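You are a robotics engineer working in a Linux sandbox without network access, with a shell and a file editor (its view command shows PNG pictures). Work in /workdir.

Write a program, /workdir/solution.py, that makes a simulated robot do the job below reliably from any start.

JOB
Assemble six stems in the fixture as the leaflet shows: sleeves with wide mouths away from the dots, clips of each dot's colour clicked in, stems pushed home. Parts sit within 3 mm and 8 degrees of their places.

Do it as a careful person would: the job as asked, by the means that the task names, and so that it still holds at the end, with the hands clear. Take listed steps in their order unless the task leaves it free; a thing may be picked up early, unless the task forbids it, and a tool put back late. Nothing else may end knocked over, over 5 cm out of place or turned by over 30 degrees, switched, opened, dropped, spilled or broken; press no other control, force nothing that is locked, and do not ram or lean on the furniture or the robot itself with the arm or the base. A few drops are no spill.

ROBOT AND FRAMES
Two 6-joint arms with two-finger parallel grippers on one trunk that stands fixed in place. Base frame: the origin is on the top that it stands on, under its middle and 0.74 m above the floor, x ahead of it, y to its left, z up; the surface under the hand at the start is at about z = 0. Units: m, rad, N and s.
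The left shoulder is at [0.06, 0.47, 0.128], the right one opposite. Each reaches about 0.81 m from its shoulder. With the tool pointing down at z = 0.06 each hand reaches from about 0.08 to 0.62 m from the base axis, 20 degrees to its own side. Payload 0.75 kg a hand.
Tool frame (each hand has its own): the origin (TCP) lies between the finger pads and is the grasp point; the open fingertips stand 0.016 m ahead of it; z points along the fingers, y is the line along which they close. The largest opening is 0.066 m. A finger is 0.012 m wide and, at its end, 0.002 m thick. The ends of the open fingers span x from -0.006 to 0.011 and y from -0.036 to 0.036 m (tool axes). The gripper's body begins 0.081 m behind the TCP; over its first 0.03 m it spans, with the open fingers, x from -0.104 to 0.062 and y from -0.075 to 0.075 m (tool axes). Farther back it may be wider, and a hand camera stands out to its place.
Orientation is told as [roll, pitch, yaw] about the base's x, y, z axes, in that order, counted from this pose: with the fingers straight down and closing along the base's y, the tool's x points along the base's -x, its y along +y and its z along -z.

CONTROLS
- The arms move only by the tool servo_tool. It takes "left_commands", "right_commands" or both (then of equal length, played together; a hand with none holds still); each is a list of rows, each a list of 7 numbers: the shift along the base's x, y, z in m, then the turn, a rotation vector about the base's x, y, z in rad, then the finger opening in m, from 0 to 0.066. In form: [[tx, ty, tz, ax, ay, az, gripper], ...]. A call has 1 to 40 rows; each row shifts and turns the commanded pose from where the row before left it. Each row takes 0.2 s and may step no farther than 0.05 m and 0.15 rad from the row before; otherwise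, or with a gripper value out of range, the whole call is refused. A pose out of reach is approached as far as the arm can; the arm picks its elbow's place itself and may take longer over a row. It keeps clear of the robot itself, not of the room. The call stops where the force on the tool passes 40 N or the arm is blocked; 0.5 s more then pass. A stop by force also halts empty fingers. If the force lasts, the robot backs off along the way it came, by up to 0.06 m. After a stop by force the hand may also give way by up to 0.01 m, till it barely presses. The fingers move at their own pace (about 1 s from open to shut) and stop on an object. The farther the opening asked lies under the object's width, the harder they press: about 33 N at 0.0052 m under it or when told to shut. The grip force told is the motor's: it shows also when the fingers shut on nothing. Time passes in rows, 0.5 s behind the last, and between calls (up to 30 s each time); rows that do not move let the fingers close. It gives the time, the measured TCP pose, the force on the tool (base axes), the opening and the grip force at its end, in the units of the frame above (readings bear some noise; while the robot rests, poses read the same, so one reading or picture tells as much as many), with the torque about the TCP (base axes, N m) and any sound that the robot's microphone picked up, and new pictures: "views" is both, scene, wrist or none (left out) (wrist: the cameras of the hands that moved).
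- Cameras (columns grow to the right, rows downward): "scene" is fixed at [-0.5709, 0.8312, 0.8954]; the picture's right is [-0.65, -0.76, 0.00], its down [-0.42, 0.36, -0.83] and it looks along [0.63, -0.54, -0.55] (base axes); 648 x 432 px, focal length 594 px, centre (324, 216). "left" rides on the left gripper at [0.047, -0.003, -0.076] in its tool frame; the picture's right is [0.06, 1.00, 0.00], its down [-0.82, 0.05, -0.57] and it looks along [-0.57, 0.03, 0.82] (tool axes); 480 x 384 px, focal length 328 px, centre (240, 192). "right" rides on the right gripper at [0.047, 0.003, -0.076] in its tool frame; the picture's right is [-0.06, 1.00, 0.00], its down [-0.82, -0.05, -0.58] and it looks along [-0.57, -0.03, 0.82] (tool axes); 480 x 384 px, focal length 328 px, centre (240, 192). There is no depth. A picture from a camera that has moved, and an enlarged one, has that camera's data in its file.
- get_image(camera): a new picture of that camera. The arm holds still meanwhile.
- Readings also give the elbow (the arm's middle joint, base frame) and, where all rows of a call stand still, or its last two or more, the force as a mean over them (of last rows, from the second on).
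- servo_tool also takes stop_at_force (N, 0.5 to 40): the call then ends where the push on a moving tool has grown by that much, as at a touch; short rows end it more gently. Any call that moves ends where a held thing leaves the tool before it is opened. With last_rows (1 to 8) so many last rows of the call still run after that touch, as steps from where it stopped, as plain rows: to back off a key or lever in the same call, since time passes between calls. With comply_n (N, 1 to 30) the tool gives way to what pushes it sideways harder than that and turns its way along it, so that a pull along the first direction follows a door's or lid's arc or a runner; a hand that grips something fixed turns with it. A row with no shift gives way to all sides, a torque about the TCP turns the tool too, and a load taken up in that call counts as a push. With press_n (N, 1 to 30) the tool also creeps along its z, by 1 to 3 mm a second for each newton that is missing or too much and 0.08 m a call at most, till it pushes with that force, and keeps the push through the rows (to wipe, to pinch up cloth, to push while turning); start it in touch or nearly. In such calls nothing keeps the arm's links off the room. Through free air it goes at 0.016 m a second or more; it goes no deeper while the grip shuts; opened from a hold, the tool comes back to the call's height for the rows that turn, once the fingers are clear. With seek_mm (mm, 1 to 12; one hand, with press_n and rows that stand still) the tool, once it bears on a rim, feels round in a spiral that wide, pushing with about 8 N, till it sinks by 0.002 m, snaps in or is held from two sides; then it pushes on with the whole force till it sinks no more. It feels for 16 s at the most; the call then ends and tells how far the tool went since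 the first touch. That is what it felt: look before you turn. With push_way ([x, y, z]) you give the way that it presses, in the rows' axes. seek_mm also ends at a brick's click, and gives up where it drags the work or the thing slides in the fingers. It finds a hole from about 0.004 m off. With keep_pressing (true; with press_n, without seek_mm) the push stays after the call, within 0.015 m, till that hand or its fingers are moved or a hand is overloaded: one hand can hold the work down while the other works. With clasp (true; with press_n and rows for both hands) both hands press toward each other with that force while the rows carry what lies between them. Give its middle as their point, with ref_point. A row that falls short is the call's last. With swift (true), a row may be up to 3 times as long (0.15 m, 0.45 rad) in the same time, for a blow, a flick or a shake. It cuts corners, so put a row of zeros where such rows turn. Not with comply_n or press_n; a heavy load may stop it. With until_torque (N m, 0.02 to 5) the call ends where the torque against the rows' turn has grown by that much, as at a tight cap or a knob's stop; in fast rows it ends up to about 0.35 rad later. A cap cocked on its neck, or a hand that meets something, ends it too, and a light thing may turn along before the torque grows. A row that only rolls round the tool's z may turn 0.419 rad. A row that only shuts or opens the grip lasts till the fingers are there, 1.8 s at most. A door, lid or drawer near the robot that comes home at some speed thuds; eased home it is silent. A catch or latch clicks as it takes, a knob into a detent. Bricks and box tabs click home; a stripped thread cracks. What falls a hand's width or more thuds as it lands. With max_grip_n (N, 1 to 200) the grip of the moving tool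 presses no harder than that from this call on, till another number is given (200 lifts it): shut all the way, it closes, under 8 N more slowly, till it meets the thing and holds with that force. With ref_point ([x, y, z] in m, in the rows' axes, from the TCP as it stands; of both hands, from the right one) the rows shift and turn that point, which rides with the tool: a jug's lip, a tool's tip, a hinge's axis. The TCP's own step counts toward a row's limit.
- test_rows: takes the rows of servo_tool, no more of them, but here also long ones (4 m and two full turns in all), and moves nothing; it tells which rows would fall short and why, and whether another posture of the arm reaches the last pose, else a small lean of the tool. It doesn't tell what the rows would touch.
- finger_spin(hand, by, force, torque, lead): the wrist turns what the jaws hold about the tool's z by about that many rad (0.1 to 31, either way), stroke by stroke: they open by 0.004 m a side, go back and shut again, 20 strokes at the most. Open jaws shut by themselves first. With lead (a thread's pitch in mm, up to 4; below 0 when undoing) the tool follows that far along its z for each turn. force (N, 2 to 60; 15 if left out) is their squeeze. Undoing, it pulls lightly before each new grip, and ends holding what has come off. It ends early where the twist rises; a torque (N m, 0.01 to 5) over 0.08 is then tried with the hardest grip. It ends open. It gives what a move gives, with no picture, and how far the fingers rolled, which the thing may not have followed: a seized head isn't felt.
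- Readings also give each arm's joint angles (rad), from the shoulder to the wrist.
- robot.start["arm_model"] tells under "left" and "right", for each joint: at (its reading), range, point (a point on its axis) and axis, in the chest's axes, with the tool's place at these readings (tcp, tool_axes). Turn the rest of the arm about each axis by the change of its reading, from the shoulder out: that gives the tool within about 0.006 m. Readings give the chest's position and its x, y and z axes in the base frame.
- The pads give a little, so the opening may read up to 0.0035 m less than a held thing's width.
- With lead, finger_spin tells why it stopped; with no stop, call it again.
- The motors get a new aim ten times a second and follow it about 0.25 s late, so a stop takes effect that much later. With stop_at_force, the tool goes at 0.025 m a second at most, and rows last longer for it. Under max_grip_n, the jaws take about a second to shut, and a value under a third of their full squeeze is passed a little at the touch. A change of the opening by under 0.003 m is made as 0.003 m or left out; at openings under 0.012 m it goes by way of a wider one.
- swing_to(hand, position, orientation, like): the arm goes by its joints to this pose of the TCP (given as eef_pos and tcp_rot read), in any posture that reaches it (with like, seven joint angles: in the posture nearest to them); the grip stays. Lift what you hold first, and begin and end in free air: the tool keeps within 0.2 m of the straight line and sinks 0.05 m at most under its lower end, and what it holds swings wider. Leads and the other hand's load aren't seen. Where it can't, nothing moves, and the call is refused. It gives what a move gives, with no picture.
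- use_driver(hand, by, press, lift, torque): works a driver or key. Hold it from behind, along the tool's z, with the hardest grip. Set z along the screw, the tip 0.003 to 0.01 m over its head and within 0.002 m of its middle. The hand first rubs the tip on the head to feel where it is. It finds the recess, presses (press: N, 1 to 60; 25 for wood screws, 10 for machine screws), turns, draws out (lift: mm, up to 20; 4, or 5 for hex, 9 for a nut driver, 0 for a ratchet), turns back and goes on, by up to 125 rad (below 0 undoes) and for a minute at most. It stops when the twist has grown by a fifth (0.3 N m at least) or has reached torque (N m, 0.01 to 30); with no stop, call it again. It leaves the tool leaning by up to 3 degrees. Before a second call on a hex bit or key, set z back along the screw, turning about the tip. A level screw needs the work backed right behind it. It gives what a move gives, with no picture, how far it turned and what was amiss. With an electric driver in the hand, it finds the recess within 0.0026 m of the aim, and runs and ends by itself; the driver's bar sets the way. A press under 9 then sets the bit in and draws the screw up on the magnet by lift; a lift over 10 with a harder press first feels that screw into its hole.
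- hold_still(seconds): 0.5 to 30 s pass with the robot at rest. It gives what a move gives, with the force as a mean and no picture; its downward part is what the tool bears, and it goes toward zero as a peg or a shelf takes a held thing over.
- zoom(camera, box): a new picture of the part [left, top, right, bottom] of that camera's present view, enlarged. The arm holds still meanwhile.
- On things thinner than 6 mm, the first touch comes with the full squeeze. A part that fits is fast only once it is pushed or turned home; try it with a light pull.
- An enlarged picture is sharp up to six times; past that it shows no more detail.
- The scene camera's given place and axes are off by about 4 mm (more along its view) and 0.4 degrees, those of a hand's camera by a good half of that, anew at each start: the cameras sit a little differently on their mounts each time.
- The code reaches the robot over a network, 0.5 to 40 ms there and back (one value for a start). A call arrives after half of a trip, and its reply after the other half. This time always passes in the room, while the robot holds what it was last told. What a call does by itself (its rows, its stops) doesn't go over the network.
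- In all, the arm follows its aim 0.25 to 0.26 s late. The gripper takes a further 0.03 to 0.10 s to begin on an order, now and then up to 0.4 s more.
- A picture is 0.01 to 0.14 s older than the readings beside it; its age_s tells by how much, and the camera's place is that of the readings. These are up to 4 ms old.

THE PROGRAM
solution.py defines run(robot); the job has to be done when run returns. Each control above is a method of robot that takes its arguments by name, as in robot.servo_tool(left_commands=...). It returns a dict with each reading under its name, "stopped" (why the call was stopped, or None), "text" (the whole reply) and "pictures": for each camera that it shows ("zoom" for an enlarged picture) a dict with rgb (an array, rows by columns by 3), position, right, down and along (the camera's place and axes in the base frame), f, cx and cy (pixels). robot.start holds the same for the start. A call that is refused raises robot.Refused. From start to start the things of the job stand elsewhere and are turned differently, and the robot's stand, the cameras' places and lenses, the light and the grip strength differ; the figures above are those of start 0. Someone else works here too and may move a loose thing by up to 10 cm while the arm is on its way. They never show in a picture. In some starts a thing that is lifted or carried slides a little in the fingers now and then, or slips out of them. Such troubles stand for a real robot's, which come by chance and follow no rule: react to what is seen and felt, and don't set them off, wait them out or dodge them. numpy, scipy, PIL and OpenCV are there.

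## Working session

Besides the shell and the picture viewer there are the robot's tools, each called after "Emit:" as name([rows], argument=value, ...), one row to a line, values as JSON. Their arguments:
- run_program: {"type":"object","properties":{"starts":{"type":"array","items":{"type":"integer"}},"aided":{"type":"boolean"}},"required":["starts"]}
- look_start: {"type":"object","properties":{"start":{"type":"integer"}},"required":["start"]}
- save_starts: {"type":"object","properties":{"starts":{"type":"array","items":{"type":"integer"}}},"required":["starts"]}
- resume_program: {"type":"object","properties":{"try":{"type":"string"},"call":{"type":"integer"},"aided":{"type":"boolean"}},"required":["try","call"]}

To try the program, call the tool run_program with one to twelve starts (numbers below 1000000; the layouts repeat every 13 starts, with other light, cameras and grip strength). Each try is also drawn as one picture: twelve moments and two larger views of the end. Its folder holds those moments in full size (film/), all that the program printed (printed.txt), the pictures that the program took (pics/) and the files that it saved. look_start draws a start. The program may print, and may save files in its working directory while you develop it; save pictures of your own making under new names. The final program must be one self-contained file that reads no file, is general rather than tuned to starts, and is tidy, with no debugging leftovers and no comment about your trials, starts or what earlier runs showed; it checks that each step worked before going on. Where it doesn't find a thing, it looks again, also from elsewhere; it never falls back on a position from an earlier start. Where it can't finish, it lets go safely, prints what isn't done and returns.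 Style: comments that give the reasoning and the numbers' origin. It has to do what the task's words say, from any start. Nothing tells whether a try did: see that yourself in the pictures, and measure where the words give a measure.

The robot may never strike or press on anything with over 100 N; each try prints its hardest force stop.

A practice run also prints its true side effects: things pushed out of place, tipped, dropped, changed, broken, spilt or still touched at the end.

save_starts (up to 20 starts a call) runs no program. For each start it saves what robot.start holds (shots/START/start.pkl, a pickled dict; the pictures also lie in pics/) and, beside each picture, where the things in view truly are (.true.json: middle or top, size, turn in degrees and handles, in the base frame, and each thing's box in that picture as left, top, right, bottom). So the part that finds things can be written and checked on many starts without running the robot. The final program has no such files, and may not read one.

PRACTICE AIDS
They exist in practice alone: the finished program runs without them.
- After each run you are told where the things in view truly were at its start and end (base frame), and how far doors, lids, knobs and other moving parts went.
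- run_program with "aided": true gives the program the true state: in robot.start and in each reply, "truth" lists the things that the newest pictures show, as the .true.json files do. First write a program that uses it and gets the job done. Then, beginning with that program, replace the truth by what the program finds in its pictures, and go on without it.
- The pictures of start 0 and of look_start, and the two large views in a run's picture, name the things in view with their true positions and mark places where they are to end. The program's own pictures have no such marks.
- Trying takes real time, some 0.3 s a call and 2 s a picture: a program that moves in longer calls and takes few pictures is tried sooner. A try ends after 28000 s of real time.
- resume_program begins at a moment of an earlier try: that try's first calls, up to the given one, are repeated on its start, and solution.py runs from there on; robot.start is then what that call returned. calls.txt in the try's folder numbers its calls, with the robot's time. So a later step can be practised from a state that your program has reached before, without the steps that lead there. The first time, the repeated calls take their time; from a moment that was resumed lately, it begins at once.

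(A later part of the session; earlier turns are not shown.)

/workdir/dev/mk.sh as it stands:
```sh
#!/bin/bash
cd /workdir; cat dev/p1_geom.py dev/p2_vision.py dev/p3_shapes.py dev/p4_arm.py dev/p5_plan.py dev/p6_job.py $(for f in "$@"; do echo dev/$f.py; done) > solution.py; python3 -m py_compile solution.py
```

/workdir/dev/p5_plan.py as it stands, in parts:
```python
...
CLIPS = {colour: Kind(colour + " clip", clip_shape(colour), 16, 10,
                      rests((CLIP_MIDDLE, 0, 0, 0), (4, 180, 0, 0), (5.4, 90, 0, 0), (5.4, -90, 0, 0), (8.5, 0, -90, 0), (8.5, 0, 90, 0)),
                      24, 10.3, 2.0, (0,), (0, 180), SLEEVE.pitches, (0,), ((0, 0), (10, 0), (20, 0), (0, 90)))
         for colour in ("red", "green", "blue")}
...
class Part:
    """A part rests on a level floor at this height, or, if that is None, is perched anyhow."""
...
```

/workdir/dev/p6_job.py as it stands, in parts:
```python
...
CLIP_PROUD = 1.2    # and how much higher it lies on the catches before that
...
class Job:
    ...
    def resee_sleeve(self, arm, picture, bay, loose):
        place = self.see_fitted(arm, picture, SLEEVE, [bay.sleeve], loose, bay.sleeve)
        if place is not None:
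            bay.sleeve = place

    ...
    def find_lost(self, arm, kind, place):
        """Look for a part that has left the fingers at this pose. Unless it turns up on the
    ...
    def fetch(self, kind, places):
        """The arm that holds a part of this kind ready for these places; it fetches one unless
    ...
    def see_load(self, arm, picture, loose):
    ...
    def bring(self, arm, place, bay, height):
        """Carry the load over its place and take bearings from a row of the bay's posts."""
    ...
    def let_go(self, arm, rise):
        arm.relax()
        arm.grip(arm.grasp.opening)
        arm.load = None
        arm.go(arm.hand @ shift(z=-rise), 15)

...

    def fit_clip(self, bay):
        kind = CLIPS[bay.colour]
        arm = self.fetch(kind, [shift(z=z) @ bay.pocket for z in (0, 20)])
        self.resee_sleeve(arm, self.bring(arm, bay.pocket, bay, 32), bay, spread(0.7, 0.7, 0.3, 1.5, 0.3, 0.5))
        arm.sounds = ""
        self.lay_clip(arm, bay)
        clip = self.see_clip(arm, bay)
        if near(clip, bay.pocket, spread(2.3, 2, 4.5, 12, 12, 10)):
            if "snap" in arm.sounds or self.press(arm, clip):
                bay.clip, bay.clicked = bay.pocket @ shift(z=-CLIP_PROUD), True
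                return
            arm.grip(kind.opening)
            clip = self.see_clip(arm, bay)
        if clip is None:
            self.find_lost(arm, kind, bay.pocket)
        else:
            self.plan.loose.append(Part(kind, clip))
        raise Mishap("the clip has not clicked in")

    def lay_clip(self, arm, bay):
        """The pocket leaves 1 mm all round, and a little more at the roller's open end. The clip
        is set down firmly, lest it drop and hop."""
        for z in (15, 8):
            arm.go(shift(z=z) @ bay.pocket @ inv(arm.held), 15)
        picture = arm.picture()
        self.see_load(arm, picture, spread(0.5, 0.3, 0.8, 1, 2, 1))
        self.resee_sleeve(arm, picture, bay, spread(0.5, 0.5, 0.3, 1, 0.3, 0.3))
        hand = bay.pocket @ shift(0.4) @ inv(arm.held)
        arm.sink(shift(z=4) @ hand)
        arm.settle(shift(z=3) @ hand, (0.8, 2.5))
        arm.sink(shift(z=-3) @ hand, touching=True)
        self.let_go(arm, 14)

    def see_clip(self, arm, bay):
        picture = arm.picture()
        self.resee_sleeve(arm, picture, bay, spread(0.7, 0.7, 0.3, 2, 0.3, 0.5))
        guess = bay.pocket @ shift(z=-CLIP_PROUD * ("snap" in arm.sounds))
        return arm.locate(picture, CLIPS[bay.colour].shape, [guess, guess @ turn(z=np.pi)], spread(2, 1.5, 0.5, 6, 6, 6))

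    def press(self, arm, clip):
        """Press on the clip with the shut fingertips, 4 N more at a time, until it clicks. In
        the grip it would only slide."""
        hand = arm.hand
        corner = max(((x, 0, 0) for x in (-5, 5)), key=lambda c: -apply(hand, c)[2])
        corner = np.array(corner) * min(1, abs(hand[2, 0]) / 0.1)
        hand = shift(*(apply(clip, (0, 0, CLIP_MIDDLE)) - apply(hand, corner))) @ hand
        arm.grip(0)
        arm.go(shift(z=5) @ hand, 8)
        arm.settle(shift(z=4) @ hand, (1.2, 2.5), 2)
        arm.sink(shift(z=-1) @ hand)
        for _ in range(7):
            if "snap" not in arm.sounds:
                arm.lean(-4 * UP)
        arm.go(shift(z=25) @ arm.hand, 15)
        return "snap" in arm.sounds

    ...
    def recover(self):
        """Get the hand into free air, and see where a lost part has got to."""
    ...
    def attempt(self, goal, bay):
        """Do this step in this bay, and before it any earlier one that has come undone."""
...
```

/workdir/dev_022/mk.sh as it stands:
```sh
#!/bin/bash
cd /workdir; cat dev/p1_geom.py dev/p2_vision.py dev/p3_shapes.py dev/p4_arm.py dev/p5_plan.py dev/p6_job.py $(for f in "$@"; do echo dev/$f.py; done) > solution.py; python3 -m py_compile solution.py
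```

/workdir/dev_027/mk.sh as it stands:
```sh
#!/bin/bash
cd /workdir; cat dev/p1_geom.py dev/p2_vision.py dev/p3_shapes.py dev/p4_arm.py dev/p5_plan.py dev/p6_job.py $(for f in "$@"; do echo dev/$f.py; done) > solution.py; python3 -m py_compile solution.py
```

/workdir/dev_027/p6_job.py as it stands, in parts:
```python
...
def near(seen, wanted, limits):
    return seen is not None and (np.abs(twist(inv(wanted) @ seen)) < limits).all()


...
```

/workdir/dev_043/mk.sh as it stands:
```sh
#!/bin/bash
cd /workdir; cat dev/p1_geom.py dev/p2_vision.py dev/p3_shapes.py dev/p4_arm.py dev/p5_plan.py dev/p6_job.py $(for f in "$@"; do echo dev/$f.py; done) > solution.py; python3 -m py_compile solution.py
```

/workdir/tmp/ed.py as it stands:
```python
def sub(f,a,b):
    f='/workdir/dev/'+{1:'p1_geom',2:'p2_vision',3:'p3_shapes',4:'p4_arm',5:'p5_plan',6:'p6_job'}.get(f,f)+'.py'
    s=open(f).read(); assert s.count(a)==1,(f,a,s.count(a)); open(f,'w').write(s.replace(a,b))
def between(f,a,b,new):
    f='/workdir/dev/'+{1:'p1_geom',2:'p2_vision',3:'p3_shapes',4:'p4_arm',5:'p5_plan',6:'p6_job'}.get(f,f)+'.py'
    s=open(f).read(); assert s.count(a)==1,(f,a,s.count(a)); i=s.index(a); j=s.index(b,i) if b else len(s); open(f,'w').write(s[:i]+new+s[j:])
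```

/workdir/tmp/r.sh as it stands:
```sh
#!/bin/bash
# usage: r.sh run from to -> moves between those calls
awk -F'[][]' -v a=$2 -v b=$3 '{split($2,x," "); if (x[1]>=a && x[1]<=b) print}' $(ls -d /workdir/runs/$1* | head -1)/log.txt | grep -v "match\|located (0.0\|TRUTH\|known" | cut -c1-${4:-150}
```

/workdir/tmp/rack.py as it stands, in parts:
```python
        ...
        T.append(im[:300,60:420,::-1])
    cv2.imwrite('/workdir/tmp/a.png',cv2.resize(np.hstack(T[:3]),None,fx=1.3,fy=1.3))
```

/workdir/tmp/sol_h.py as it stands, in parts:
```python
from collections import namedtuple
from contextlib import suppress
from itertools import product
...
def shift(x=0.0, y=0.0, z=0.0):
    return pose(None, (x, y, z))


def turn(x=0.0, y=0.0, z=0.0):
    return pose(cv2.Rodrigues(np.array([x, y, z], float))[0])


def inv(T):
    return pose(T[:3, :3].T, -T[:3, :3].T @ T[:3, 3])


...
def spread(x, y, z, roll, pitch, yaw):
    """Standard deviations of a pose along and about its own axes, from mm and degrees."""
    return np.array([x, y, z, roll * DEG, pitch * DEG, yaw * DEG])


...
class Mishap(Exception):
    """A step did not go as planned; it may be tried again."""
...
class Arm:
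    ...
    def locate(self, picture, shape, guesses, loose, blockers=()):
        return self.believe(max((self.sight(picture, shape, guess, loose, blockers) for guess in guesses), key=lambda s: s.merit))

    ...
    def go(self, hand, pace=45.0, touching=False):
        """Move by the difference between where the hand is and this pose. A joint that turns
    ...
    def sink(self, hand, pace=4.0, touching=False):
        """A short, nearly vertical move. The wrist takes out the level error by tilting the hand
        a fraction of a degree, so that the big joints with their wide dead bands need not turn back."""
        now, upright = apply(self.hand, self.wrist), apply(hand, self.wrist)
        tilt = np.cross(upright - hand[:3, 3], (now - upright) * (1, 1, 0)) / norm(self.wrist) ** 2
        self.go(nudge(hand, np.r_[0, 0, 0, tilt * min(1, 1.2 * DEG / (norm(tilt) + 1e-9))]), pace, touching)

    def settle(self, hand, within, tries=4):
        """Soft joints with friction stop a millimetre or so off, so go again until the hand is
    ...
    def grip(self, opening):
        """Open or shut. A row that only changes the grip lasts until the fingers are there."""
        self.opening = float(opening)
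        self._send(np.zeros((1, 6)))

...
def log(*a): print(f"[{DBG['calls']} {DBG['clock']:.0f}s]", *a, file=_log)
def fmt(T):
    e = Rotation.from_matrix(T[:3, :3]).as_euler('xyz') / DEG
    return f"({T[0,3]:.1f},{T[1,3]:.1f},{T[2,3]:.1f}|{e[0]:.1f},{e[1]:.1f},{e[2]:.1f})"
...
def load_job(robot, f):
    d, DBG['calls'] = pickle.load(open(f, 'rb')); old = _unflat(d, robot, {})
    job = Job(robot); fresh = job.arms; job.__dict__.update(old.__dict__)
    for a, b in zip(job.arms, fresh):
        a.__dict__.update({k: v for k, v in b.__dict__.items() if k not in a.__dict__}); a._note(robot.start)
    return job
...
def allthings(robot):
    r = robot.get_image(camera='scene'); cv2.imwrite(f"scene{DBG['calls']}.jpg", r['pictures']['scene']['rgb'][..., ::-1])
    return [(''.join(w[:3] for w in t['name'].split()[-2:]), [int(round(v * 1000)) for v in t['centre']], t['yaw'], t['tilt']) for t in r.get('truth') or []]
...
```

```bash
cd /workdir && cat dev/p2_vision.py
```

```text
# ----------------------------------------------------------------------------- pictures

FAINT = 0.03        # a slope of 3 % per pixel is half believed to be an edge: thrice the grain

# Colours as log(red / green), log(blue / green). They lie at least 0.28 apart, and a
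# camera's cast shifts them by less than 0.1.
PALETTE = {"grey": (0, -0.03), "table": (-0.2, -0.22), "wood": (0.24, -0.36), "orange": (0.6, -0.66),
           "red": (0.75, -0.1), "green": (-0.52, -0.44), "blue": (-0.33, 0.42)}


class Picture:
    """A hand camera's picture. Points given to it are in the camera's own frame."""

    def __init__(self, data):
        self.rgb = np.asarray(data["rgb"])
        self.f = data["f"]
        self.centre = np.array([data["cx"], data["cy"]]) - 0.5
        self.size = np.array(self.rgb.shape[1::-1])
        # In logarithms a contrast does not depend on how bright the light is; the offset
        # keeps the grain of dark parts from counting as contrast.
        self.log = cv2.GaussianBlur(np.log(self.rgb.astype(np.float32) + 20), (0, 0), 0.7)
        self.free = np.ones(self.rgb.shape[:2], np.uint8)
        self._maps = self._colours = None

    def project(self, points):
        return points[..., :2] / np.maximum(points[..., 2:], 1) * self.f + self.centre

    def rays(self, pixels):
        flat = (np.asarray(pixels, float) - self.centre) / self.f
        return np.concatenate([flat, np.ones_like(flat[..., :1])], -1)

    def cover(self, polygon):
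        """Leave out what lies behind this polygon, and 3 px of blur round it."""
        corners = np.round(self.project(polygon)).astype(np.int32)
        cv2.fillPoly(self.free, [corners], 0)
        cv2.polylines(self.free, [corners], True, 0, 6)

    def shows(self, pixels):
        i = np.clip(np.round(pixels).astype(int), 0, self.size - 1)
        return (i > 2).all(-1) & (i < self.size - 3).all(-1) & (self.free[i[..., 1], i[..., 0]] > 0)

    def colours(self):
        """For each pixel, the index of the nearest colour of the palette."""
        if self._colours is None:
            log = np.log(cv2.GaussianBlur(self.rgb.astype(np.float32), (0, 0), 1.0) + 10)
            tint = log[..., [0, 2]] - log[..., 1:2]
            self._colours = ((tint[:, :, None] - np.float32(list(PALETTE.values()))) ** 2).sum(3).argmin(2)
        return self._colours

    def share(self, colour, points):
        """What share of these points shows this colour; 0 if hardly any is in view."""
        pixels = self.project(points)
        u, v = np.round(pixels[self.shows(pixels)]).astype(int).T
        return float(np.mean(self.colours()[v, u] == list(PALETTE).index(colour))) if len(u) > len(points) / 4 else 0.0

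    def overlap(self, colour, pixels):
        """Intersection over union of these pixels' hull and this colour's patch round it."""
        hull = cv2.convexHull(np.float32(pixels))[:, 0]
        middle = (hull.min(0) + hull.max(0)) / 2
        inner, outer = (cv2.fillPoly(np.zeros_like(self.free), [np.int32(np.round(middle + scale * (hull - middle)))], 1) & self.free
                        for scale in (1, 2))
        patch = outer & (self.colours() == list(PALETTE).index(colour))
        return (inner & patch).sum() / ((inner | patch).sum() + 1)

    def patches(self, camera, colour, length, width, height):
        """Poses in the world, best first, where a level rectangle of this size has this
        colour and its surroundings have not. Which end is which is left open."""
        like = self.colours() == list(PALETTE).index(colour)
        layers = np.dstack([like * self.free, self.free]).astype(np.float32)
        distance = (height - camera[2, 3]) / camera[2, 2]
        cell = max(distance / 200, min(width / 6, 5))
        count = int(2.2 * distance / cell)
        lens = np.array([[self.f, 0, self.centre[0]], [0, self.f, self.centre[1]], [0, 0, 1]])
        margin = min(0.45 * width + 2, 10)
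        boxes = [(int((length + m) / cell) | 1, int((width + m) / cell) | 1) for m in (0, 2 * margin, 4 * margin)]
        found = []
        for yaw in np.linspace(0, np.pi, int(np.clip(2.5 * length / width, 16, 72)), endpoint=False):
            plane = shift(*apply(camera, (0, 0, distance))) @ turn(z=yaw) @ shift(-count * cell / 2, -count * cell / 2)
            warp = lens @ (inv(camera) @ plane)[:3, [0, 1, 3]] * [cell, cell, 1]
            flat = cv2.warpPerspective(layers, warp, (count, count), flags=cv2.WARP_INVERSE_MAP | cv2.INTER_LINEAR)
            inner, middle, outer = (cv2.boxFilter(flat, -1, box, normalize=False, borderType=cv2.BORDER_CONSTANT)
                                    for box in boxes)
            ring, in_view = outer - middle, inner[..., 1] / np.prod(boxes[0])
            score = (inner[..., 0] / (inner[..., 1] + 1e-3) - ring[..., 0] / (ring[..., 1] + 1e-3)) * np.sqrt(np.abs(in_view))
            score = cv2.GaussianBlur(score * (in_view > 0.5), (0, 0), 0.6)
            for v, u in np.argwhere((score > 0.45) & (score >= cv2.dilate(score, np.ones(boxes[0][::-1])))):
                found.append((score[v, u], plane @ shift(u * cell, v * cell)))
        kept = []
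        for _, T in sorted(found, key=lambda item: -item[0]):
            if not any((np.abs(apply(inv(other), T[:3, 3])[:2]) < (0.6 * length, width + 4)).all() for other in kept):
                kept.append(T)
        return kept

    def edge_maps(self):
        """For eight directions, how surely each pixel lies on an edge with that normal."""
        if self._maps is None:
            gx, gy = cv2.Sobel(self.log, -1, 1, 0) / 8, cv2.Sobel(self.log, -1, 0, 1) / 8
            xx, xy, yy = (gx * gx).mean(2), (gx * gy).mean(2), (gy * gy).mean(2)
            self._maps = []
            for a in np.arange(8) * np.pi / 4:
                swing = (xx - yy) / 2 * np.float32(np.cos(a)) + xy * np.float32(np.sin(a))
                across, along = (np.sqrt(np.maximum((xx + yy) / 2 + s * swing, 0)) for s in (1, -1))
                excess = np.maximum(across - along, 0) ** 2
                self._maps.append(excess / (excess + np.float32(FAINT ** 2)) * self.free)
        return self._maps

    def nearest_edges(self, pixels, normals, sigma):
        """How far along each normal the likeliest edge lies, and how likely it is."""
        reach = np.ceil(2.5 * sigma) + 1
        steps = np.arange(-reach - 1, reach + 1.01, 0.5)
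        line = pixels[:, None] + normals[:, None] * steps[:, None]
        beside = normals[:, None, ::-1] * [-1, 1]
        profile = sum(cv2.remap(self.log, (line + s * beside).astype(np.float32), None, cv2.INTER_LINEAR,
                                borderMode=cv2.BORDER_REPLICATE) for s in (-1.5, 0, 1.5)) / 3
        slope = np.sqrt((((profile[:, 4:] - profile[:, :-4]) / 2) ** 2).mean(2))
        before, here, after = slope[:, :-2], slope[:, 1:-1], slope[:, 2:]
        offsets = steps[3:-3] + 0.25 * (before - after) / np.minimum(before - 2 * here + after, -1e-9)
        peaks = (here >= before) & (here > after) & (here > FAINT / 3) & self.shows(line[:, 3:-3])
        likely = peaks * here ** 2 / (here ** 2 + FAINT ** 2) * np.exp(-0.5 * (offsets / sigma).clip(-9, 9) ** 2)
        best = np.arange(len(pixels)), likely.argmax(1)
        return np.where(likely[best] > 0, offsets[best], 0), likely[best]


class Match:
    """Fits a shape's edges to a picture, starting from a guess of its pose in the camera.

    The guess comes with a covariance along the shape's own axes. Blockers are other things
    (shape, pose in the camera) that may hide parts of it. Afterwards `pose` is the result,
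    `information` what the picture alone tells about it, `score` the share of the edges in
    view that are there, `seen` their number and `whole` their share of all that face the camera."""

    def __init__(self, picture, shape, guess, covariance, blockers=()):
        self.picture, self.shape, self.blockers = picture, shape, blockers
        self.guess, self.covariance = guess, covariance
        self.pose, self.information = guess, np.zeros((6, 6))
        self.score, self.seen, self.whole, self.merit = 0.0, 0, 0.0, -np.inf
        for start, sigma in self._starts():
            self._refine(start, sigma)

    def _unblocked(self, points):
        keep = points[:, 2] > 20
        for shape, place in self.blockers:
            keep &= ~shape.hides(apply(inv(place), points), inv(place)[:3, 3], 0.7)
        return keep

    def _view(self, T):
        """The edge points in sight: pixels, normals, and the pixels' derivatives by a twist."""
        edges = self.shape.edges(inv(T)[:3, 3])
        edges = edges[self._unblocked(apply(T, edges[:, :3]))]
        points = apply(T, edges[:, :3])
        pixels = self.picture.project(points)
        lens = np.concatenate([np.tile(np.eye(2), (len(points), 1, 1)), -points[:, :2, None] / points[:, 2:, None]], 2)
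        by_shift = lens @ T[:3, :3] * (self.picture.f / points[:, 2, None, None])
        tangents = (by_shift @ edges[:, 3:, None])[..., 0]
        normals = tangents[:, ::-1] * [1, -1] / (np.linalg.norm(tangents, axis=1, keepdims=True) + 1e-9)
        return pixels, normals, np.concatenate([by_shift, np.cross(edges[:, None, :3], by_shift)], 2)

    def _starts(self):
        """Where the guess is looser than an edge search can span, try a grid of poses within
        2.5 sigma, each at every shift in the picture, and start from the best few."""
        pixels, normals, slopes = self._view(self.guess)
        inside = self.picture.shows(pixels)
        if inside.sum() < 10:
            return []
        root = np.linalg.cholesky(self.covariance)
        slopes = slopes[inside] @ root
        across = (normals[inside, None] @ slopes)[:, 0]
        if norm(across) / np.sqrt(len(across)) < 1.2:
            return [(self.guess, 2.0)]
        shifting = slopes.mean(0)
        others = np.linalg.svd(shifting)[2][2:].T
        _, sizes, modes = np.linalg.svd(across @ others / np.sqrt(len(across)), full_matrices=False)
        pitch = 2.0
        while np.prod(2 * np.floor(2.5 * sizes / pitch) + 1) > 130:
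            pitch *= 1.1
        axes = [np.arange(-np.floor(2.5 * s / pitch), np.floor(2.5 * s / pitch) + 1) * pitch / max(s, 1e-9) for s in sizes]
        grid = np.stack(np.meshgrid(*axes), -1).reshape(-1, 4)
        grid = grid[np.linalg.norm(grid, axis=1) < 3] @ modes @ others.T
        reach = int(min(3 * np.linalg.norm(shifting, axis=1).max() + 2, 60))
        maps = [np.pad(cv2.GaussianBlur(m, (0, 0), 0.5 * pitch), 2 * reach) for m in self.picture.edge_maps()]
        moves = np.stack(np.meshgrid(*[np.arange(-reach, reach + 1)] * 2), -1) @ np.linalg.pinv(shifting).T
        found = []
        for deviation in grid:
            pixels, normals, _ = self._view(self.guess @ untwist(root @ deviation))
            kinds = np.round(np.arctan2(normals[:, 1], normals[:, 0]) * 8 / np.pi).astype(int) % 8
            near = ((pixels > -reach) & (pixels < self.picture.size + reach - 1)).all(1)
            stride = near.sum() // 250 + 1
            votes = np.zeros(moves.shape[:2], np.float32)
            for (u, v), kind in zip(np.round(pixels[near][::stride]).astype(int) + reach, kinds[near][::stride]):
                votes += maps[kind][v:v + 2 * reach + 1, u:u + 2 * reach + 1]
            votes *= stride * np.exp(-0.01 * ((moves + deviation) ** 2).sum(2))
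            best = np.unravel_index(votes.argmax(), votes.shape)
            found.append((votes[best], deviation + moves[best]))
        found.sort(key=lambda item: -item[0])
        return [(self.guess @ untwist(root @ deviation), 1.2 * pitch) for _, deviation in found[:4]]

    def _refine(self, T, first_sigma):
        """Gauss-Newton steps on the edges' offsets, with an ever narrower search."""
        # A seventh unknown is how many pixels fatter shade and blur make the thing look,
        # lest that be taken for its being nearer.
        stiffness, fat = block_diag(np.linalg.inv(self.covariance), 1 / 0.5 ** 2), 0.0
        for sigma in np.r_[np.geomspace(first_sigma, 1.0, 6), 1.0, 1.0]:
            outline, normals, slopes = self._view(T)
            inside = self.picture.shows(outline)
            if inside.sum() < 10:
                return
            pixels, normals = outline[inside], normals[inside]
            outward = np.sign(((pixels - pixels.mean(0)) * normals).sum(1))
            offsets, likely = self.picture.nearest_edges(pixels + fat * outward[:, None] * normals, normals, sigma)
            rows = np.c_[(normals[:, None] @ slopes[inside])[:, 0], outward]
            deviation, step = np.r_[twist(inv(self.guess) @ T), fat], np.zeros(7)
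            # Neighbouring points err alike, so together they count as 40 at most, of 0.4 px each.
            trust = likely * min(1, 40 / len(rows)) / 0.4 ** 2
            for _ in range(3):
                weights = trust / (1 + ((offsets - rows @ step) / (0.7 * sigma)) ** 2)
                normal = rows.T * weights @ rows
                step = np.linalg.solve(normal + stiffness, rows.T @ (weights * offsets) - stiffness @ deviation)
            T, fat = T @ untwist(step[:6]), fat + step[6]
        information = normal[:6, :6] - np.outer(normal[6, :6], normal[6, :6]) / (normal[6, 6] + stiffness[6, 6])
        # A long thing may be fitted to a shadow, but then the table shows through it.
        core = apply(T, self.shape.core)
        score, weight = likely.mean() * (1 - self.picture.share("table", core[self._unblocked(core)])), len(likely)
        # A clip's edges are much the same from all sides, so its colour has to decide.
        # Glare may wash out half of it, though.
        if self.shape.faces:
            share, shading = self._likeness(T)
            score *= min(1, 2 * share)
            weight = self.picture.overlap(self.shape.colour, outline) ** 3 * (max(share, 0.5) * shading) ** 2
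        merit = weight * score ** 2 * np.exp(-0.005 * deviation @ stiffness @ deviation)
        if merit > self.merit:
            self.pose, self.information, self.merit = T, information, merit
            self.score, self.seen, self.whole = score, len(likely), inside.mean()

    def _likeness(self, T):
        """From 0 to 1, how well the colour of the faces in sight fits, and how well their shades."""
        eye, samples, misfits = inv(T)[:3, 3], [], []
        for normal, face in self.shape.faces:
            points = apply(T, face[:, :3])
            pixels = self.picture.project(points)
            keep = self.picture.shows(pixels) & self._unblocked(points)
            if normal @ eye > 0.45 * norm(eye) and keep.sum() > 3:
                u, v = np.round(pixels[keep]).astype(int).T
                misfit = self.picture.log[v, u].mean(1) - face[keep, 3]
                samples += list(points[keep])
                misfits += list(misfit - misfit.mean())
        if not samples:
            return 0.0, 0.0
        # Shadows and gloss alone make a misfit of about 0.15.
        return self.picture.share(self.shape.colour, np.array(samples)), 1 / (1 + (max(np.std(misfits) - 0.15, 0) / 0.2) ** 2)
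```

```bash
cd /workdir && cat > tmp/e6.py <<'EOF'
import sys; sys.path.insert(0,'/workdir/tmp')
from ed import *
between(6, "    def fit_clip(self, bay):", "    def press(self, arm, clip):", '''    def fit_clip(self, bay):
        kind = CLIPS[bay.colour]
        arm = self.fetch(kind, [shift(z=z) @ bay.pocket for z in (2, 22)])
        self.resee_sleeve(arm, self.bring(arm, bay.pocket, bay, 34), bay, spread(0.7, 0.7, 0.3, 1.5, 0.3, 0.5))
        arm.sounds = ""
        self.lay_clip(arm, bay)
        clip = self.see_clip(arm, bay)
        # On the pocket's rim a clip lies askew or off its middle; its tilt is hard to see. It
        # has to lie truer to be pressed a second time.
        for limits in (spread(2, 2.2, 3, 15, 16, 7), spread(1.2, 1.5, 3, 15, 16, 5)):
            if not near(clip, bay.pocket, limits):
                break
            if "snap" in arm.sounds or self.press(arm, clip):
                bay.clip, bay.clicked = bay.pocket @ shift(z=-CLIP_PROUD), True
                return
            arm.grip(kind.opening)
            clip = self.see_clip(arm, bay)
        if clip is None:
            self.find_lost(arm, kind, bay.pocket)
        else:
            self.plan.loose.append(Part(kind, shift(z=1) @ clip))       # as high as the rim would hold it
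        raise Mishap("the clip has not clicked in")

    def lay_clip(self, arm, bay):
        """The pocket leaves 1 mm all round, and a little more at the roller's open end. The clip
        is set down firmly, lest it drop and hop."""
        for z in (17, 10):
            arm.go(shift(z=z) @ bay.pocket @ inv(arm.held), 15)
        picture = arm.picture()
        self.see_load(arm, picture, spread(0.5, 0.3, 0.8, 1, 2, 1))
        self.resee_sleeve(arm, picture, bay, spread(0.5, 0.5, 0.3, 1, 0.3, 0.3))
        hand = bay.pocket @ shift(0.4) @ inv(arm.held)
        arm.sink(shift(z=6) @ hand)
        arm.settle(shift(z=5) @ hand, (0.8, 2.5))
        arm.sink(shift(z=-1.5) @ hand, touching=True)
        self.let_go(arm, 14)

    def see_clip(self, arm, bay):
        picture = arm.picture()
        self.resee_sleeve(arm, picture, bay, spread(0.7, 0.7, 0.3, 2, 0.3, 0.5))
        guesses = [bay.pocket, bay.pocket @ turn(z=np.pi)]
        return arm.locate(picture, CLIPS[bay.colour].shape, guesses, spread(2, 1.5, 0.5, 6, 6, 6))

''')
sub(6, "        for _ in range(7):\n            if \"snap\"", "        for _ in range(7):\n            if \"snap\"")
EOF
python3 tmp/e6.py; cat tmp/ed.py; grep -n "arm.go(shift(z=5) @ hand, 8)" -A8 dev/p6_job.py; cat tmp/clipz.py | head -40; grep -n "CHECKPOINT" runs/043_start125/log.txt | tail -5
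```

```text
def sub(f,a,b):
    f='/workdir/dev/'+{1:'p1_geom',2:'p2_vision',3:'p3_shapes',4:'p4_arm',5:'p5_plan',6:'p6_job'}.get(f,f)+'.py'
    s=open(f).read(); assert s.count(a)==1,(f,a,s.count(a)); open(f,'w').write(s.replace(a,b))
def between(f,a,b,new):
    f='/workdir/dev/'+{1:'p1_geom',2:'p2_vision',3:'p3_shapes',4:'p4_arm',5:'p5_plan',6:'p6_job'}.get(f,f)+'.py'
    s=open(f).read(); assert s.count(a)==1,(f,a,s.count(a)); i=s.index(a); j=s.index(b,i) if b else len(s); open(f,'w').write(s[:i]+new+s[j:])
511:        arm.go(shift(z=5) @ hand, 8)
512-        arm.settle(shift(z=4) @ hand, (1.2, 2.5), 2)
513-        arm.sink(shift(z=-1) @ hand)
514-        for _ in range(7):
515-            if "snap" not in arm.sounds:
516-                arm.lean(-4 * UP)
517-        arm.go(shift(z=25) @ arm.hand, 15)
518-        return "snap" in arm.sounds
519-
from rack import *
import subprocess
DBG['save']=False
out=subprocess.run(['python3','tmp/cliptruth.py','043','042'],capture_output=True,text=True,cwd='/workdir').stdout
R=[]
for l in out.strip().split('\n'):
    w=l.split(); run=('043_' if w[0][0]=='3' else '042_')+w[0].split('_')[1]; n=int(w[1][1:])
    p,d=load(run,n); sl=[m for m in d['ms'] if m['name']=='sleeve'][-1]; cl=[m for m in d['ms'] if m['name']=='clip'][0]
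    if cl['colour'] is None: continue
    g=sl['pose']@shift(3,0,13.4); res=[]
    for sz in (0.3,1.0):
        m=Match(p,CLIPS[cl['colour']].shape,g,np.diag(spread(2,1.5,sz,6,6,6)**2)); t=twist(inv(g)@m.pose); t[3:]/=DEG; res.append(np.r_[t,m.score])
    ok='snap' in l and ('z 56' in l or 'none' in l)
    if ok: R.append(res)
    else: print(w[0][-3:],n,w[15],res[0].round(1),res[1].round(1),l.split('|')[1])
R=np.array(R); print(len(R)); print('mean',R.mean(0)); print('std',R.std(0)); print('max',np.abs(R).max(0))
1302:[290 487s] CHECKPOINT sleeve5 290
1554:[377 618s] CHECKPOINT clip1 377
1635:[413 660s] CHECKPOINT clip2 413
1716:[449 704s] CHECKPOINT clip3 449
1789:[481 739s] CHECKPOINT clip4 481
```

```bash
cd /workdir && cat > tmp/e7.py <<'EOF'
import sys; sys.path.insert(0,'/workdir/tmp')
from ed import *
sub(1, "from collections import namedtuple\n", '''"""Assembles six stems in their fixture: a sleeve into each cradle, a clip of the dot's colour
into the sleeve's pocket, and a stem through both.

The arms are soft, and their readings are off by more than the parts' play, so the hand cameras
guide all of it. Edge models of the things are matched to the pictures, and a Kalman filter turns
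each match into a better idea of where the hand is. Every step is checked, by sight, by the width
of the grip or by ear, and is done again if it has failed."""

from collections import namedtuple
''')
EOF
python3 tmp/e7.py; cat > dev/x15.py <<'EOF'
def main(robot):
    job = load_job(robot, '/workdir/runs/043_start125/ck/clip4.pkl')
    job.plan.rack = []
    job.plan.bench = [b for b in job.plan.bench if b[2][2] > 15 or b[2][0] > 50]
    log('BENCH', [(fmt(b[0]), b[1], b[2]) for b in job.plan.bench])
    log('LOOSE', [(p.kind.name, fmt(p.pose), p.floor) for p in job.plan.loose])
    for p in job.plan.loose:
        if p.floor and p.kind.name.startswith(job.bays[4].colour): p.score = 0
    job.busy = job.arms[0]; job.busy.opening = 66.0
    job.recover()
    for goal, bay in (('clip', 4), ('clip', 5)): job.attempt(goal, job.bays[bay])
    log('FINAL', allthings(robot))
EOF
tmp/r.sh 043_start125 481 497 220; grep -n "bench" dev_043/p6_job.py
```

```text
[481 739s]   r 4 [ 5.3  7.8 65.1] g0  -> [336.2   1.  100.3] F [0.9, 0.9, -2.9] w0.0 
[481 739s]   go (21.1,-5.9,82.4|-1.2,1.0,90.2) off [-0.   0.9  0.2]
[481 739s] CHECKPOINT clip4 481
[481 739s] STEP clip 4 real 1406s
[481 739s]  CHOSE ('green clip', '(-94.5,-387.6,20.0|0.0,0.0,-87.1)', 'right', 1.7, '(0.0,-0.3,-2.0|-10.0,0.0,0.0)', 'SHUNT')
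[482 746s]   r 26 [-100.1 -395.     2.9] g66  -> [ 237.1 -388.3  126.8] F [4.3, 2.1, 0.1] w66.0 
[482 746s]   go (-82.2,-386.9,90.0|-10.0,0.0,-87.1) off [ 0.2  0.6 19.2]
[483 746s]   located (-97.8,-389.6,20.0|0.8,-0.1,-87.6) score 0.70 hand (-81.9,-386.3,109.2|-12.2,-2.8,-86.3)
[484 748s]   r 4 [-13.1  -3.5 -66.4] g66  -> [ 220.7 -390.6   64.2] F [0.1, 1.2, 2.2] w66.0 
[484 748s]   go (-92.9,-389.4,47.6|-10.0,0.0,-87.6) off [-4.   1.6 -0.9]
[485 748s]   located (-97.7,-389.2,20.0|0.6,-0.1,-87.2) score 0.74 hand (-97.0,-387.9,46.5|-10.7,-0.2,-87.9)
[486 749s]   r 2 [  1.5  -1.2 -12.8] g18  -> [ 222.5 -392.1   51.3] F [1.0, 1.5, 2.1] w17.7 
[486 749s]   go (-95.2,-389.1,33.8|-10.0,0.0,-87.2) off [ 0.3 -0.3 -0.1]
[487 750s]   r 2 [-2.3  1.6 -6.8] g18  -> [ 221.1 -393.2   43.5] F [1.7, 1.1, 1.6] w17.7 
[487 750s]   go (-96.4,-389.2,26.9|-10.0,0.0,-87.2) off [ 0.2 -1.4 -1. ]
[488 751s]   r 3 [-1.9  1.4 -7.9] g18  -> [ 220.7 -392.1   35.3] F [1.7, 0.1, 3.2] w17.7 
[488 751s]   go (-98.0,-389.3,18.0|-10.0,0.0,-87.2) off [ 1.6 -0.3 -0.3]
[489 752s]   r 2 [-2.6 -0.2  0.2] g18  -> [ 217.6 -391.9   34.7] F [0.6, -0.4, 1.5] w17.7 
[489 752s]   go (-98.0,-389.3,17.8|-10.2,0.1,-87.2) off [-1.7 -0.  -0.5]
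[490 753s]   r 2 [ 2.9  0.  -0.2] g18  -> [ 219.2 -391.2   34.2] F [-0.3, 0.8, 1.6] w17.7 
[490 753s]   go (-98.0,-389.3,17.2|-10.1,0.0,-87.2) off [-0.   0.7 -0.5]
[491 754s]   r 1 [0. 0. 0.] g0  -> [ 219.4 -390.8   34.6] F [-1.2, 0.3, 0.8] w0.0 {'stopped': 'stopped in row 1 (right hand): the force on the tool passed its limit at 40 N (the readings are from after the stop); the com
[491 754s] MISHAP the right arm was stopped
[493 755s]   r 5 [17.5  0.4 76.8] g0  -> [ 234.1 -389.7  103.7] F [-0.9, 1.1, -4.0] w0.0 
[493 755s]   go (-84.8,-387.9,90.0|-10.0,0.3,-87.3) off [ 1.1  1.2 -3.9]
[493 755s]  CHOSE ('green clip', '(-97.6,-389.2,20.0|0.0,0.0,-87.2)', 'right', 2.3, '(2.3,-0.0,0.3|0.0,28.0,180.0)', 'SHUNT')
[494 762s]   r 25 [-18.   50.1  -2.9] g66  -> [ 219.  -344.5  108.6] F [-2.5, -4.3, -0.6] w65.5 
[494 762s]   go (-99.4,-354.6,90.0|0.0,28.0,92.8) off [ 1.4 -3.7  3.2]
[495 762s]   located (-102.3,-388.5,20.0|0.0,-0.1,-88.7) score 0.73 hand (-98.0,-358.3,93.2|1.0,28.1,92.9)
[496 763s]   r 3 [ -6.2 -23.2 -49.9] g66  -> [ 215.8 -364.7   63.1] F [0.8, 0.9, 3.3] w65.5 
[496 763s]   go (-102.6,-376.8,46.8|-0.0,28.0,91.3) off [ 1.8 -1.6  0.9]
[497 763s]   located (-102.2,-389.5,20.0|0.5,-0.1,-88.8) score 0.65 hand (-100.8,-378.2,48.1|-0.1,28.1,91.9)
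167:                if min(plan.distances(arm, middle, False), clearance(middle, plan.bench[:1])) < 0:
193:        if len(self.plan.loose) > known or clearance(level(place, 0)[None, :3, 3], self.plan.bench[:1])[0] > kind.length / 2:
224:        self.plan.bench = [(np.eye(4), (-150, -100, -20), (150, 68, PLATE)), (np.eye(4), (-141, -58, 0), (141, 58, POSTS + 2))]
236:        self.plan.bench += [(part.ground, (-22, -26, -40), (22, 26, -3)) for part in self.plan.loose if part.floor]
395:        self.plan.bench.append((bay.seat, (-56, -20, -40), (56, 20, 19)))       # with room for its clip
562:        self.plan.bench.append((home, (-108, -9, -40), (108, 9, 7)))
```

```bash
cd /workdir && sed -i 's/if b\[2\]\[2\] > 15 or b\[2\]\[0\] > 50/if b[2][2] > 0/' dev/x15.py && grep -n "^ *49[0-4]\b" runs/043_start125/calls.txt | cut -c1-160; dev/mk.sh hooks x15 && echo ok
```

```text
490:490 752.7 s servo_tool
491:491 753.6 s servo_tool
492:492 753.6 s get_image
493:493 755.2 s servo_tool
494:494 761.5 s servo_tool
ok
```

Emit:
resume_program(try="043_start125", call=493, aided=true)

```text
start 125: the program ran to its end; ended at 847 s after 86 calls; force stops 1, the hardest at 40 N; side effects: none; picture: runs/044_start125/film.png
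truly, at the start (base frame, m): large grey sleeve middle [0.124, -0.053, 0.013], turned -92.0 degrees; thick orange stem middle [0.063, 0.258, 0.006], turned 161.0 degrees; large grey sleeve middle [0.513, -0.408, 0.013], turned 169.0 degrees; thick orange stem middle [0.483, 0.341, 0.006], turned 94.0 degrees; large grey sleeve middle [0.233, -0.137, 0.013], turned 1.0 degrees; thick orange stem middle [0.258, 0.307, 0.006], turned 86.0 degrees; large grey sleeve middle [0.412, -0.297, 0.013], turned -10.0 degrees; thick orange stem middle [0.352, 0.381, 0.006], turned -80.0 degrees; large grey sleeve middle [0.365, -0.173, 0.013], turned 132.0 degrees; thick orange stem middle [0.242, 0.121, 0.006], turned -167.0 degrees; large grey sleeve middle [-0.014, -0.213, 0.013], turned -111.0 degrees; thick orange stem middle [0.421, 0.288, 0.006], turned -90.0 degrees; red clip middle [0.206, -0.198, 0.02], turned -87.0 degrees; blue clip middle [0.21, -0.274, 0.02], turned -87.0 degrees; green clip middle [0.214, -0.35, 0.02], turned -87.0 degrees; blue clip middle [0.212, -0.312, 0.02], turned -87.0 degrees
truly, at the end (base frame, m): large grey sleeve middle [0.243, 0.002, 0.043], turned -90.0 degrees; thick orange stem middle [0.063, 0.258, 0.006], turned 161.0 degrees; large grey sleeve middle [0.291, 0.002, 0.043], turned -90.0 degrees; thick orange stem middle [0.483, 0.341, 0.006], turned 94.0 degrees; large grey sleeve middle [0.195, 0.001, 0.043], turned -90.0 degrees; thick orange stem middle [0.258, 0.307, 0.006], turned 86.0 degrees; large grey sleeve middle [0.339, 0.002, 0.043], turned -90.0 degrees; thick orange stem middle [0.352, 0.381, 0.006], turned -80.0 degrees; large grey sleeve middle [0.388, 0.002, 0.043], turned -90.0 degrees; thick orange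 stem middle [0.194, -0.031, 0.04], turned -90.0 degrees; large grey sleeve middle [0.435, 0.001, 0.043], turned -90.0 degrees; thick orange stem middle [0.421, 0.288, 0.006], turned -90.0 degrees; red clip middle [0.435, -0.002, 0.055], turned -90.0 degrees; blue clip middle [0.339, -0.001, 0.055], turned -90.0 degrees; blue clip middle [0.243, -0.001, 0.055], turned -90.0 degrees; green clip middle [0.388, -0.001, 0.055], turned -91.0 degrees
```

```bash
cd /workdir && grep -E "STEP|MISHAP|CHOSE|FINAL|LOOSE|known|located \(-?[0-9]{2}|snap" runs/044_start125/log.txt | cut -c1-260 | head -60
```

```text
[481 0s] LOOSE [('red clip', '(-104.0,-198.0,20.0|0.0,0.0,-86.4)', 16.5), ('green clip', '(-94.5,-387.6,20.0|0.0,0.0,-87.1)', 16.5), ('stem', '(-253.9,256.8,5.5|0.0,0.0,161.0)', 0), ('stem', '(169.6,340.7,5.5|0.0,0.0,93.8)', 0), ('stem', '(107.5,282.4,5.5|0.0,
[485 758s]  known [('red clip', [-104, -198], -86, 0, 0.76), ('stem', [-254, 257], 161, 0, 0.51), ('stem', [170, 341], 93, 0, 0.8), ('stem', [107, 282], -89, 0, 0.84), ('stem', [37, 376], -80, 0, 0.84), ('stem', [-55, 308], 86, 0, 0.81), ('green clip', [-104, 
[485 758s] STEP clip 4 real 233s
[485 758s]  CHOSE ('green clip', '(-103.6,-390.2,12.0|0.0,0.0,-89.1)', 'right', 2.9, '(2.5,0.0,0.5|0.0,-30.0,0.0)', 'SHUNT')
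[487 763s]   located (-101.6,-390.4,12.0|-0.0,0.0,-89.5) score 0.70 hand (-105.4,-348.1,92.5|-0.2,-29.5,-89.1)
[489 766s]   located (-101.7,-389.4,11.9|0.0,0.0,-89.5) score 0.68 hand (-102.1,-377.7,43.1|-0.1,-29.9,-89.3)
[503 781s]  CHOSE ('green clip', '(-29.2,-353.6,3.5|0.0,0.0,-89.7)', 'right', 0.0, '(-0.7,0.0,-1.3|0.0,8.0,0.0)', 'square')
[506 784s]   located (-30.4,-354.1,3.5|-0.1,-0.0,-90.8) score 0.69 hand (-30.5,-365.1,95.3|-0.3,8.1,-90.1)
[508 787s]   located (-29.7,-353.8,3.5|0.2,-0.1,-91.4) score 0.72 hand (-30.0,-359.8,29.2|-0.8,8.2,-90.7)
[516 797s]   located (72.8,0.2,44.0|0.3,-0.9,-90.6) score 0.68 hand (73.1,-59.3,79.5|-0.0,6.0,-90.4)
[519 800s]   located (72.7,0.4,43.7|0.0,-0.4,-90.3) score 0.70 hand (73.8,-1.9,64.6|0.0,7.1,-90.8)
[527 806s]   located (72.9,-0.3,43.7|1.8,-0.5,-90.3) score 0.62 hand (72.4,-2.1,67.8|-0.5,10.6,-90.4)
[527 806s]   located (73.1,-2.9,57.3|3.0,-2.4,-90.5) score 0.77 hand (72.3,-2.2,67.7|-0.5,10.6,-90.4)
[534 814s]   r 2 [-1.2 -2.1 -7.7] g0  -> [386.5  -2.2  74.4] F [-3.3, -5.4, 14.8] w0.0 {'heard': 'snap'}
[535 815s] STEP clip 5 real 261s
[535 815s]  CHOSE ('red clip', '(-104.0,-198.0,20.0|0.0,0.0,-86.4)', 'right', 1.7, '(-1.4,0.0,-0.6|0.0,16.0,0.0)', 'square')
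[537 818s]   located (-108.9,-201.8,20.0|-0.1,0.1,-82.2) score 0.71 hand (-101.3,-211.4,84.8|0.2,17.1,-86.3)
[539 819s]   located (-107.5,-199.9,20.0|-0.2,0.1,-80.5) score 0.69 hand (-112.0,-211.4,47.4|-0.4,15.5,-82.1)
[549 830s]   located (119.8,-0.2,43.2|1.1,0.8,-89.9) score 0.70 hand (117.9,-63.8,82.8|0.3,16.2,-90.3)
[552 833s]   located (120.0,-0.1,43.1|0.8,0.5,-89.9) score 0.75 hand (120.9,-1.0,66.5|1.5,16.5,-89.9)
[558 839s]   located (120.2,-0.7,43.2|1.1,0.6,-89.8) score 0.72 hand (121.7,-6.8,66.3|1.4,16.4,-89.5)
[558 839s]   located (120.5,-3.7,56.6|5.6,-1.4,-89.3) score 0.77 hand (121.7,-6.8,66.3|1.4,16.4,-89.5)
[565 846s]   r 2 [-1.5 -2.3 -8.6] g0  -> [433.   -3.7  73.9] F [2.3, 1.8, 14.2] w0.0 {'heard': 'snap'}
[567 847s] FINAL [('gresle', [243, 2, 43], -90.0, 0), ('oraste', [63, 258, 6], 161.0, 1), ('gresle', [291, 2, 43], -90.0, 0), ('oraste', [483, 341, 6], 94.0, 1), ('gresle', [195, 1, 43], -90.0, 0), ('oraste', [258, 307, 6], 86.0, 1), ('gresle', [339, 2, 43], -
```

```bash
cd /workdir && dev/mk.sh hooks && df -h /workdir | tail -1 && du -sh runs
```

```text
/dev/vda        252G  7.3G   74G   9% /
5.8G	runs
```

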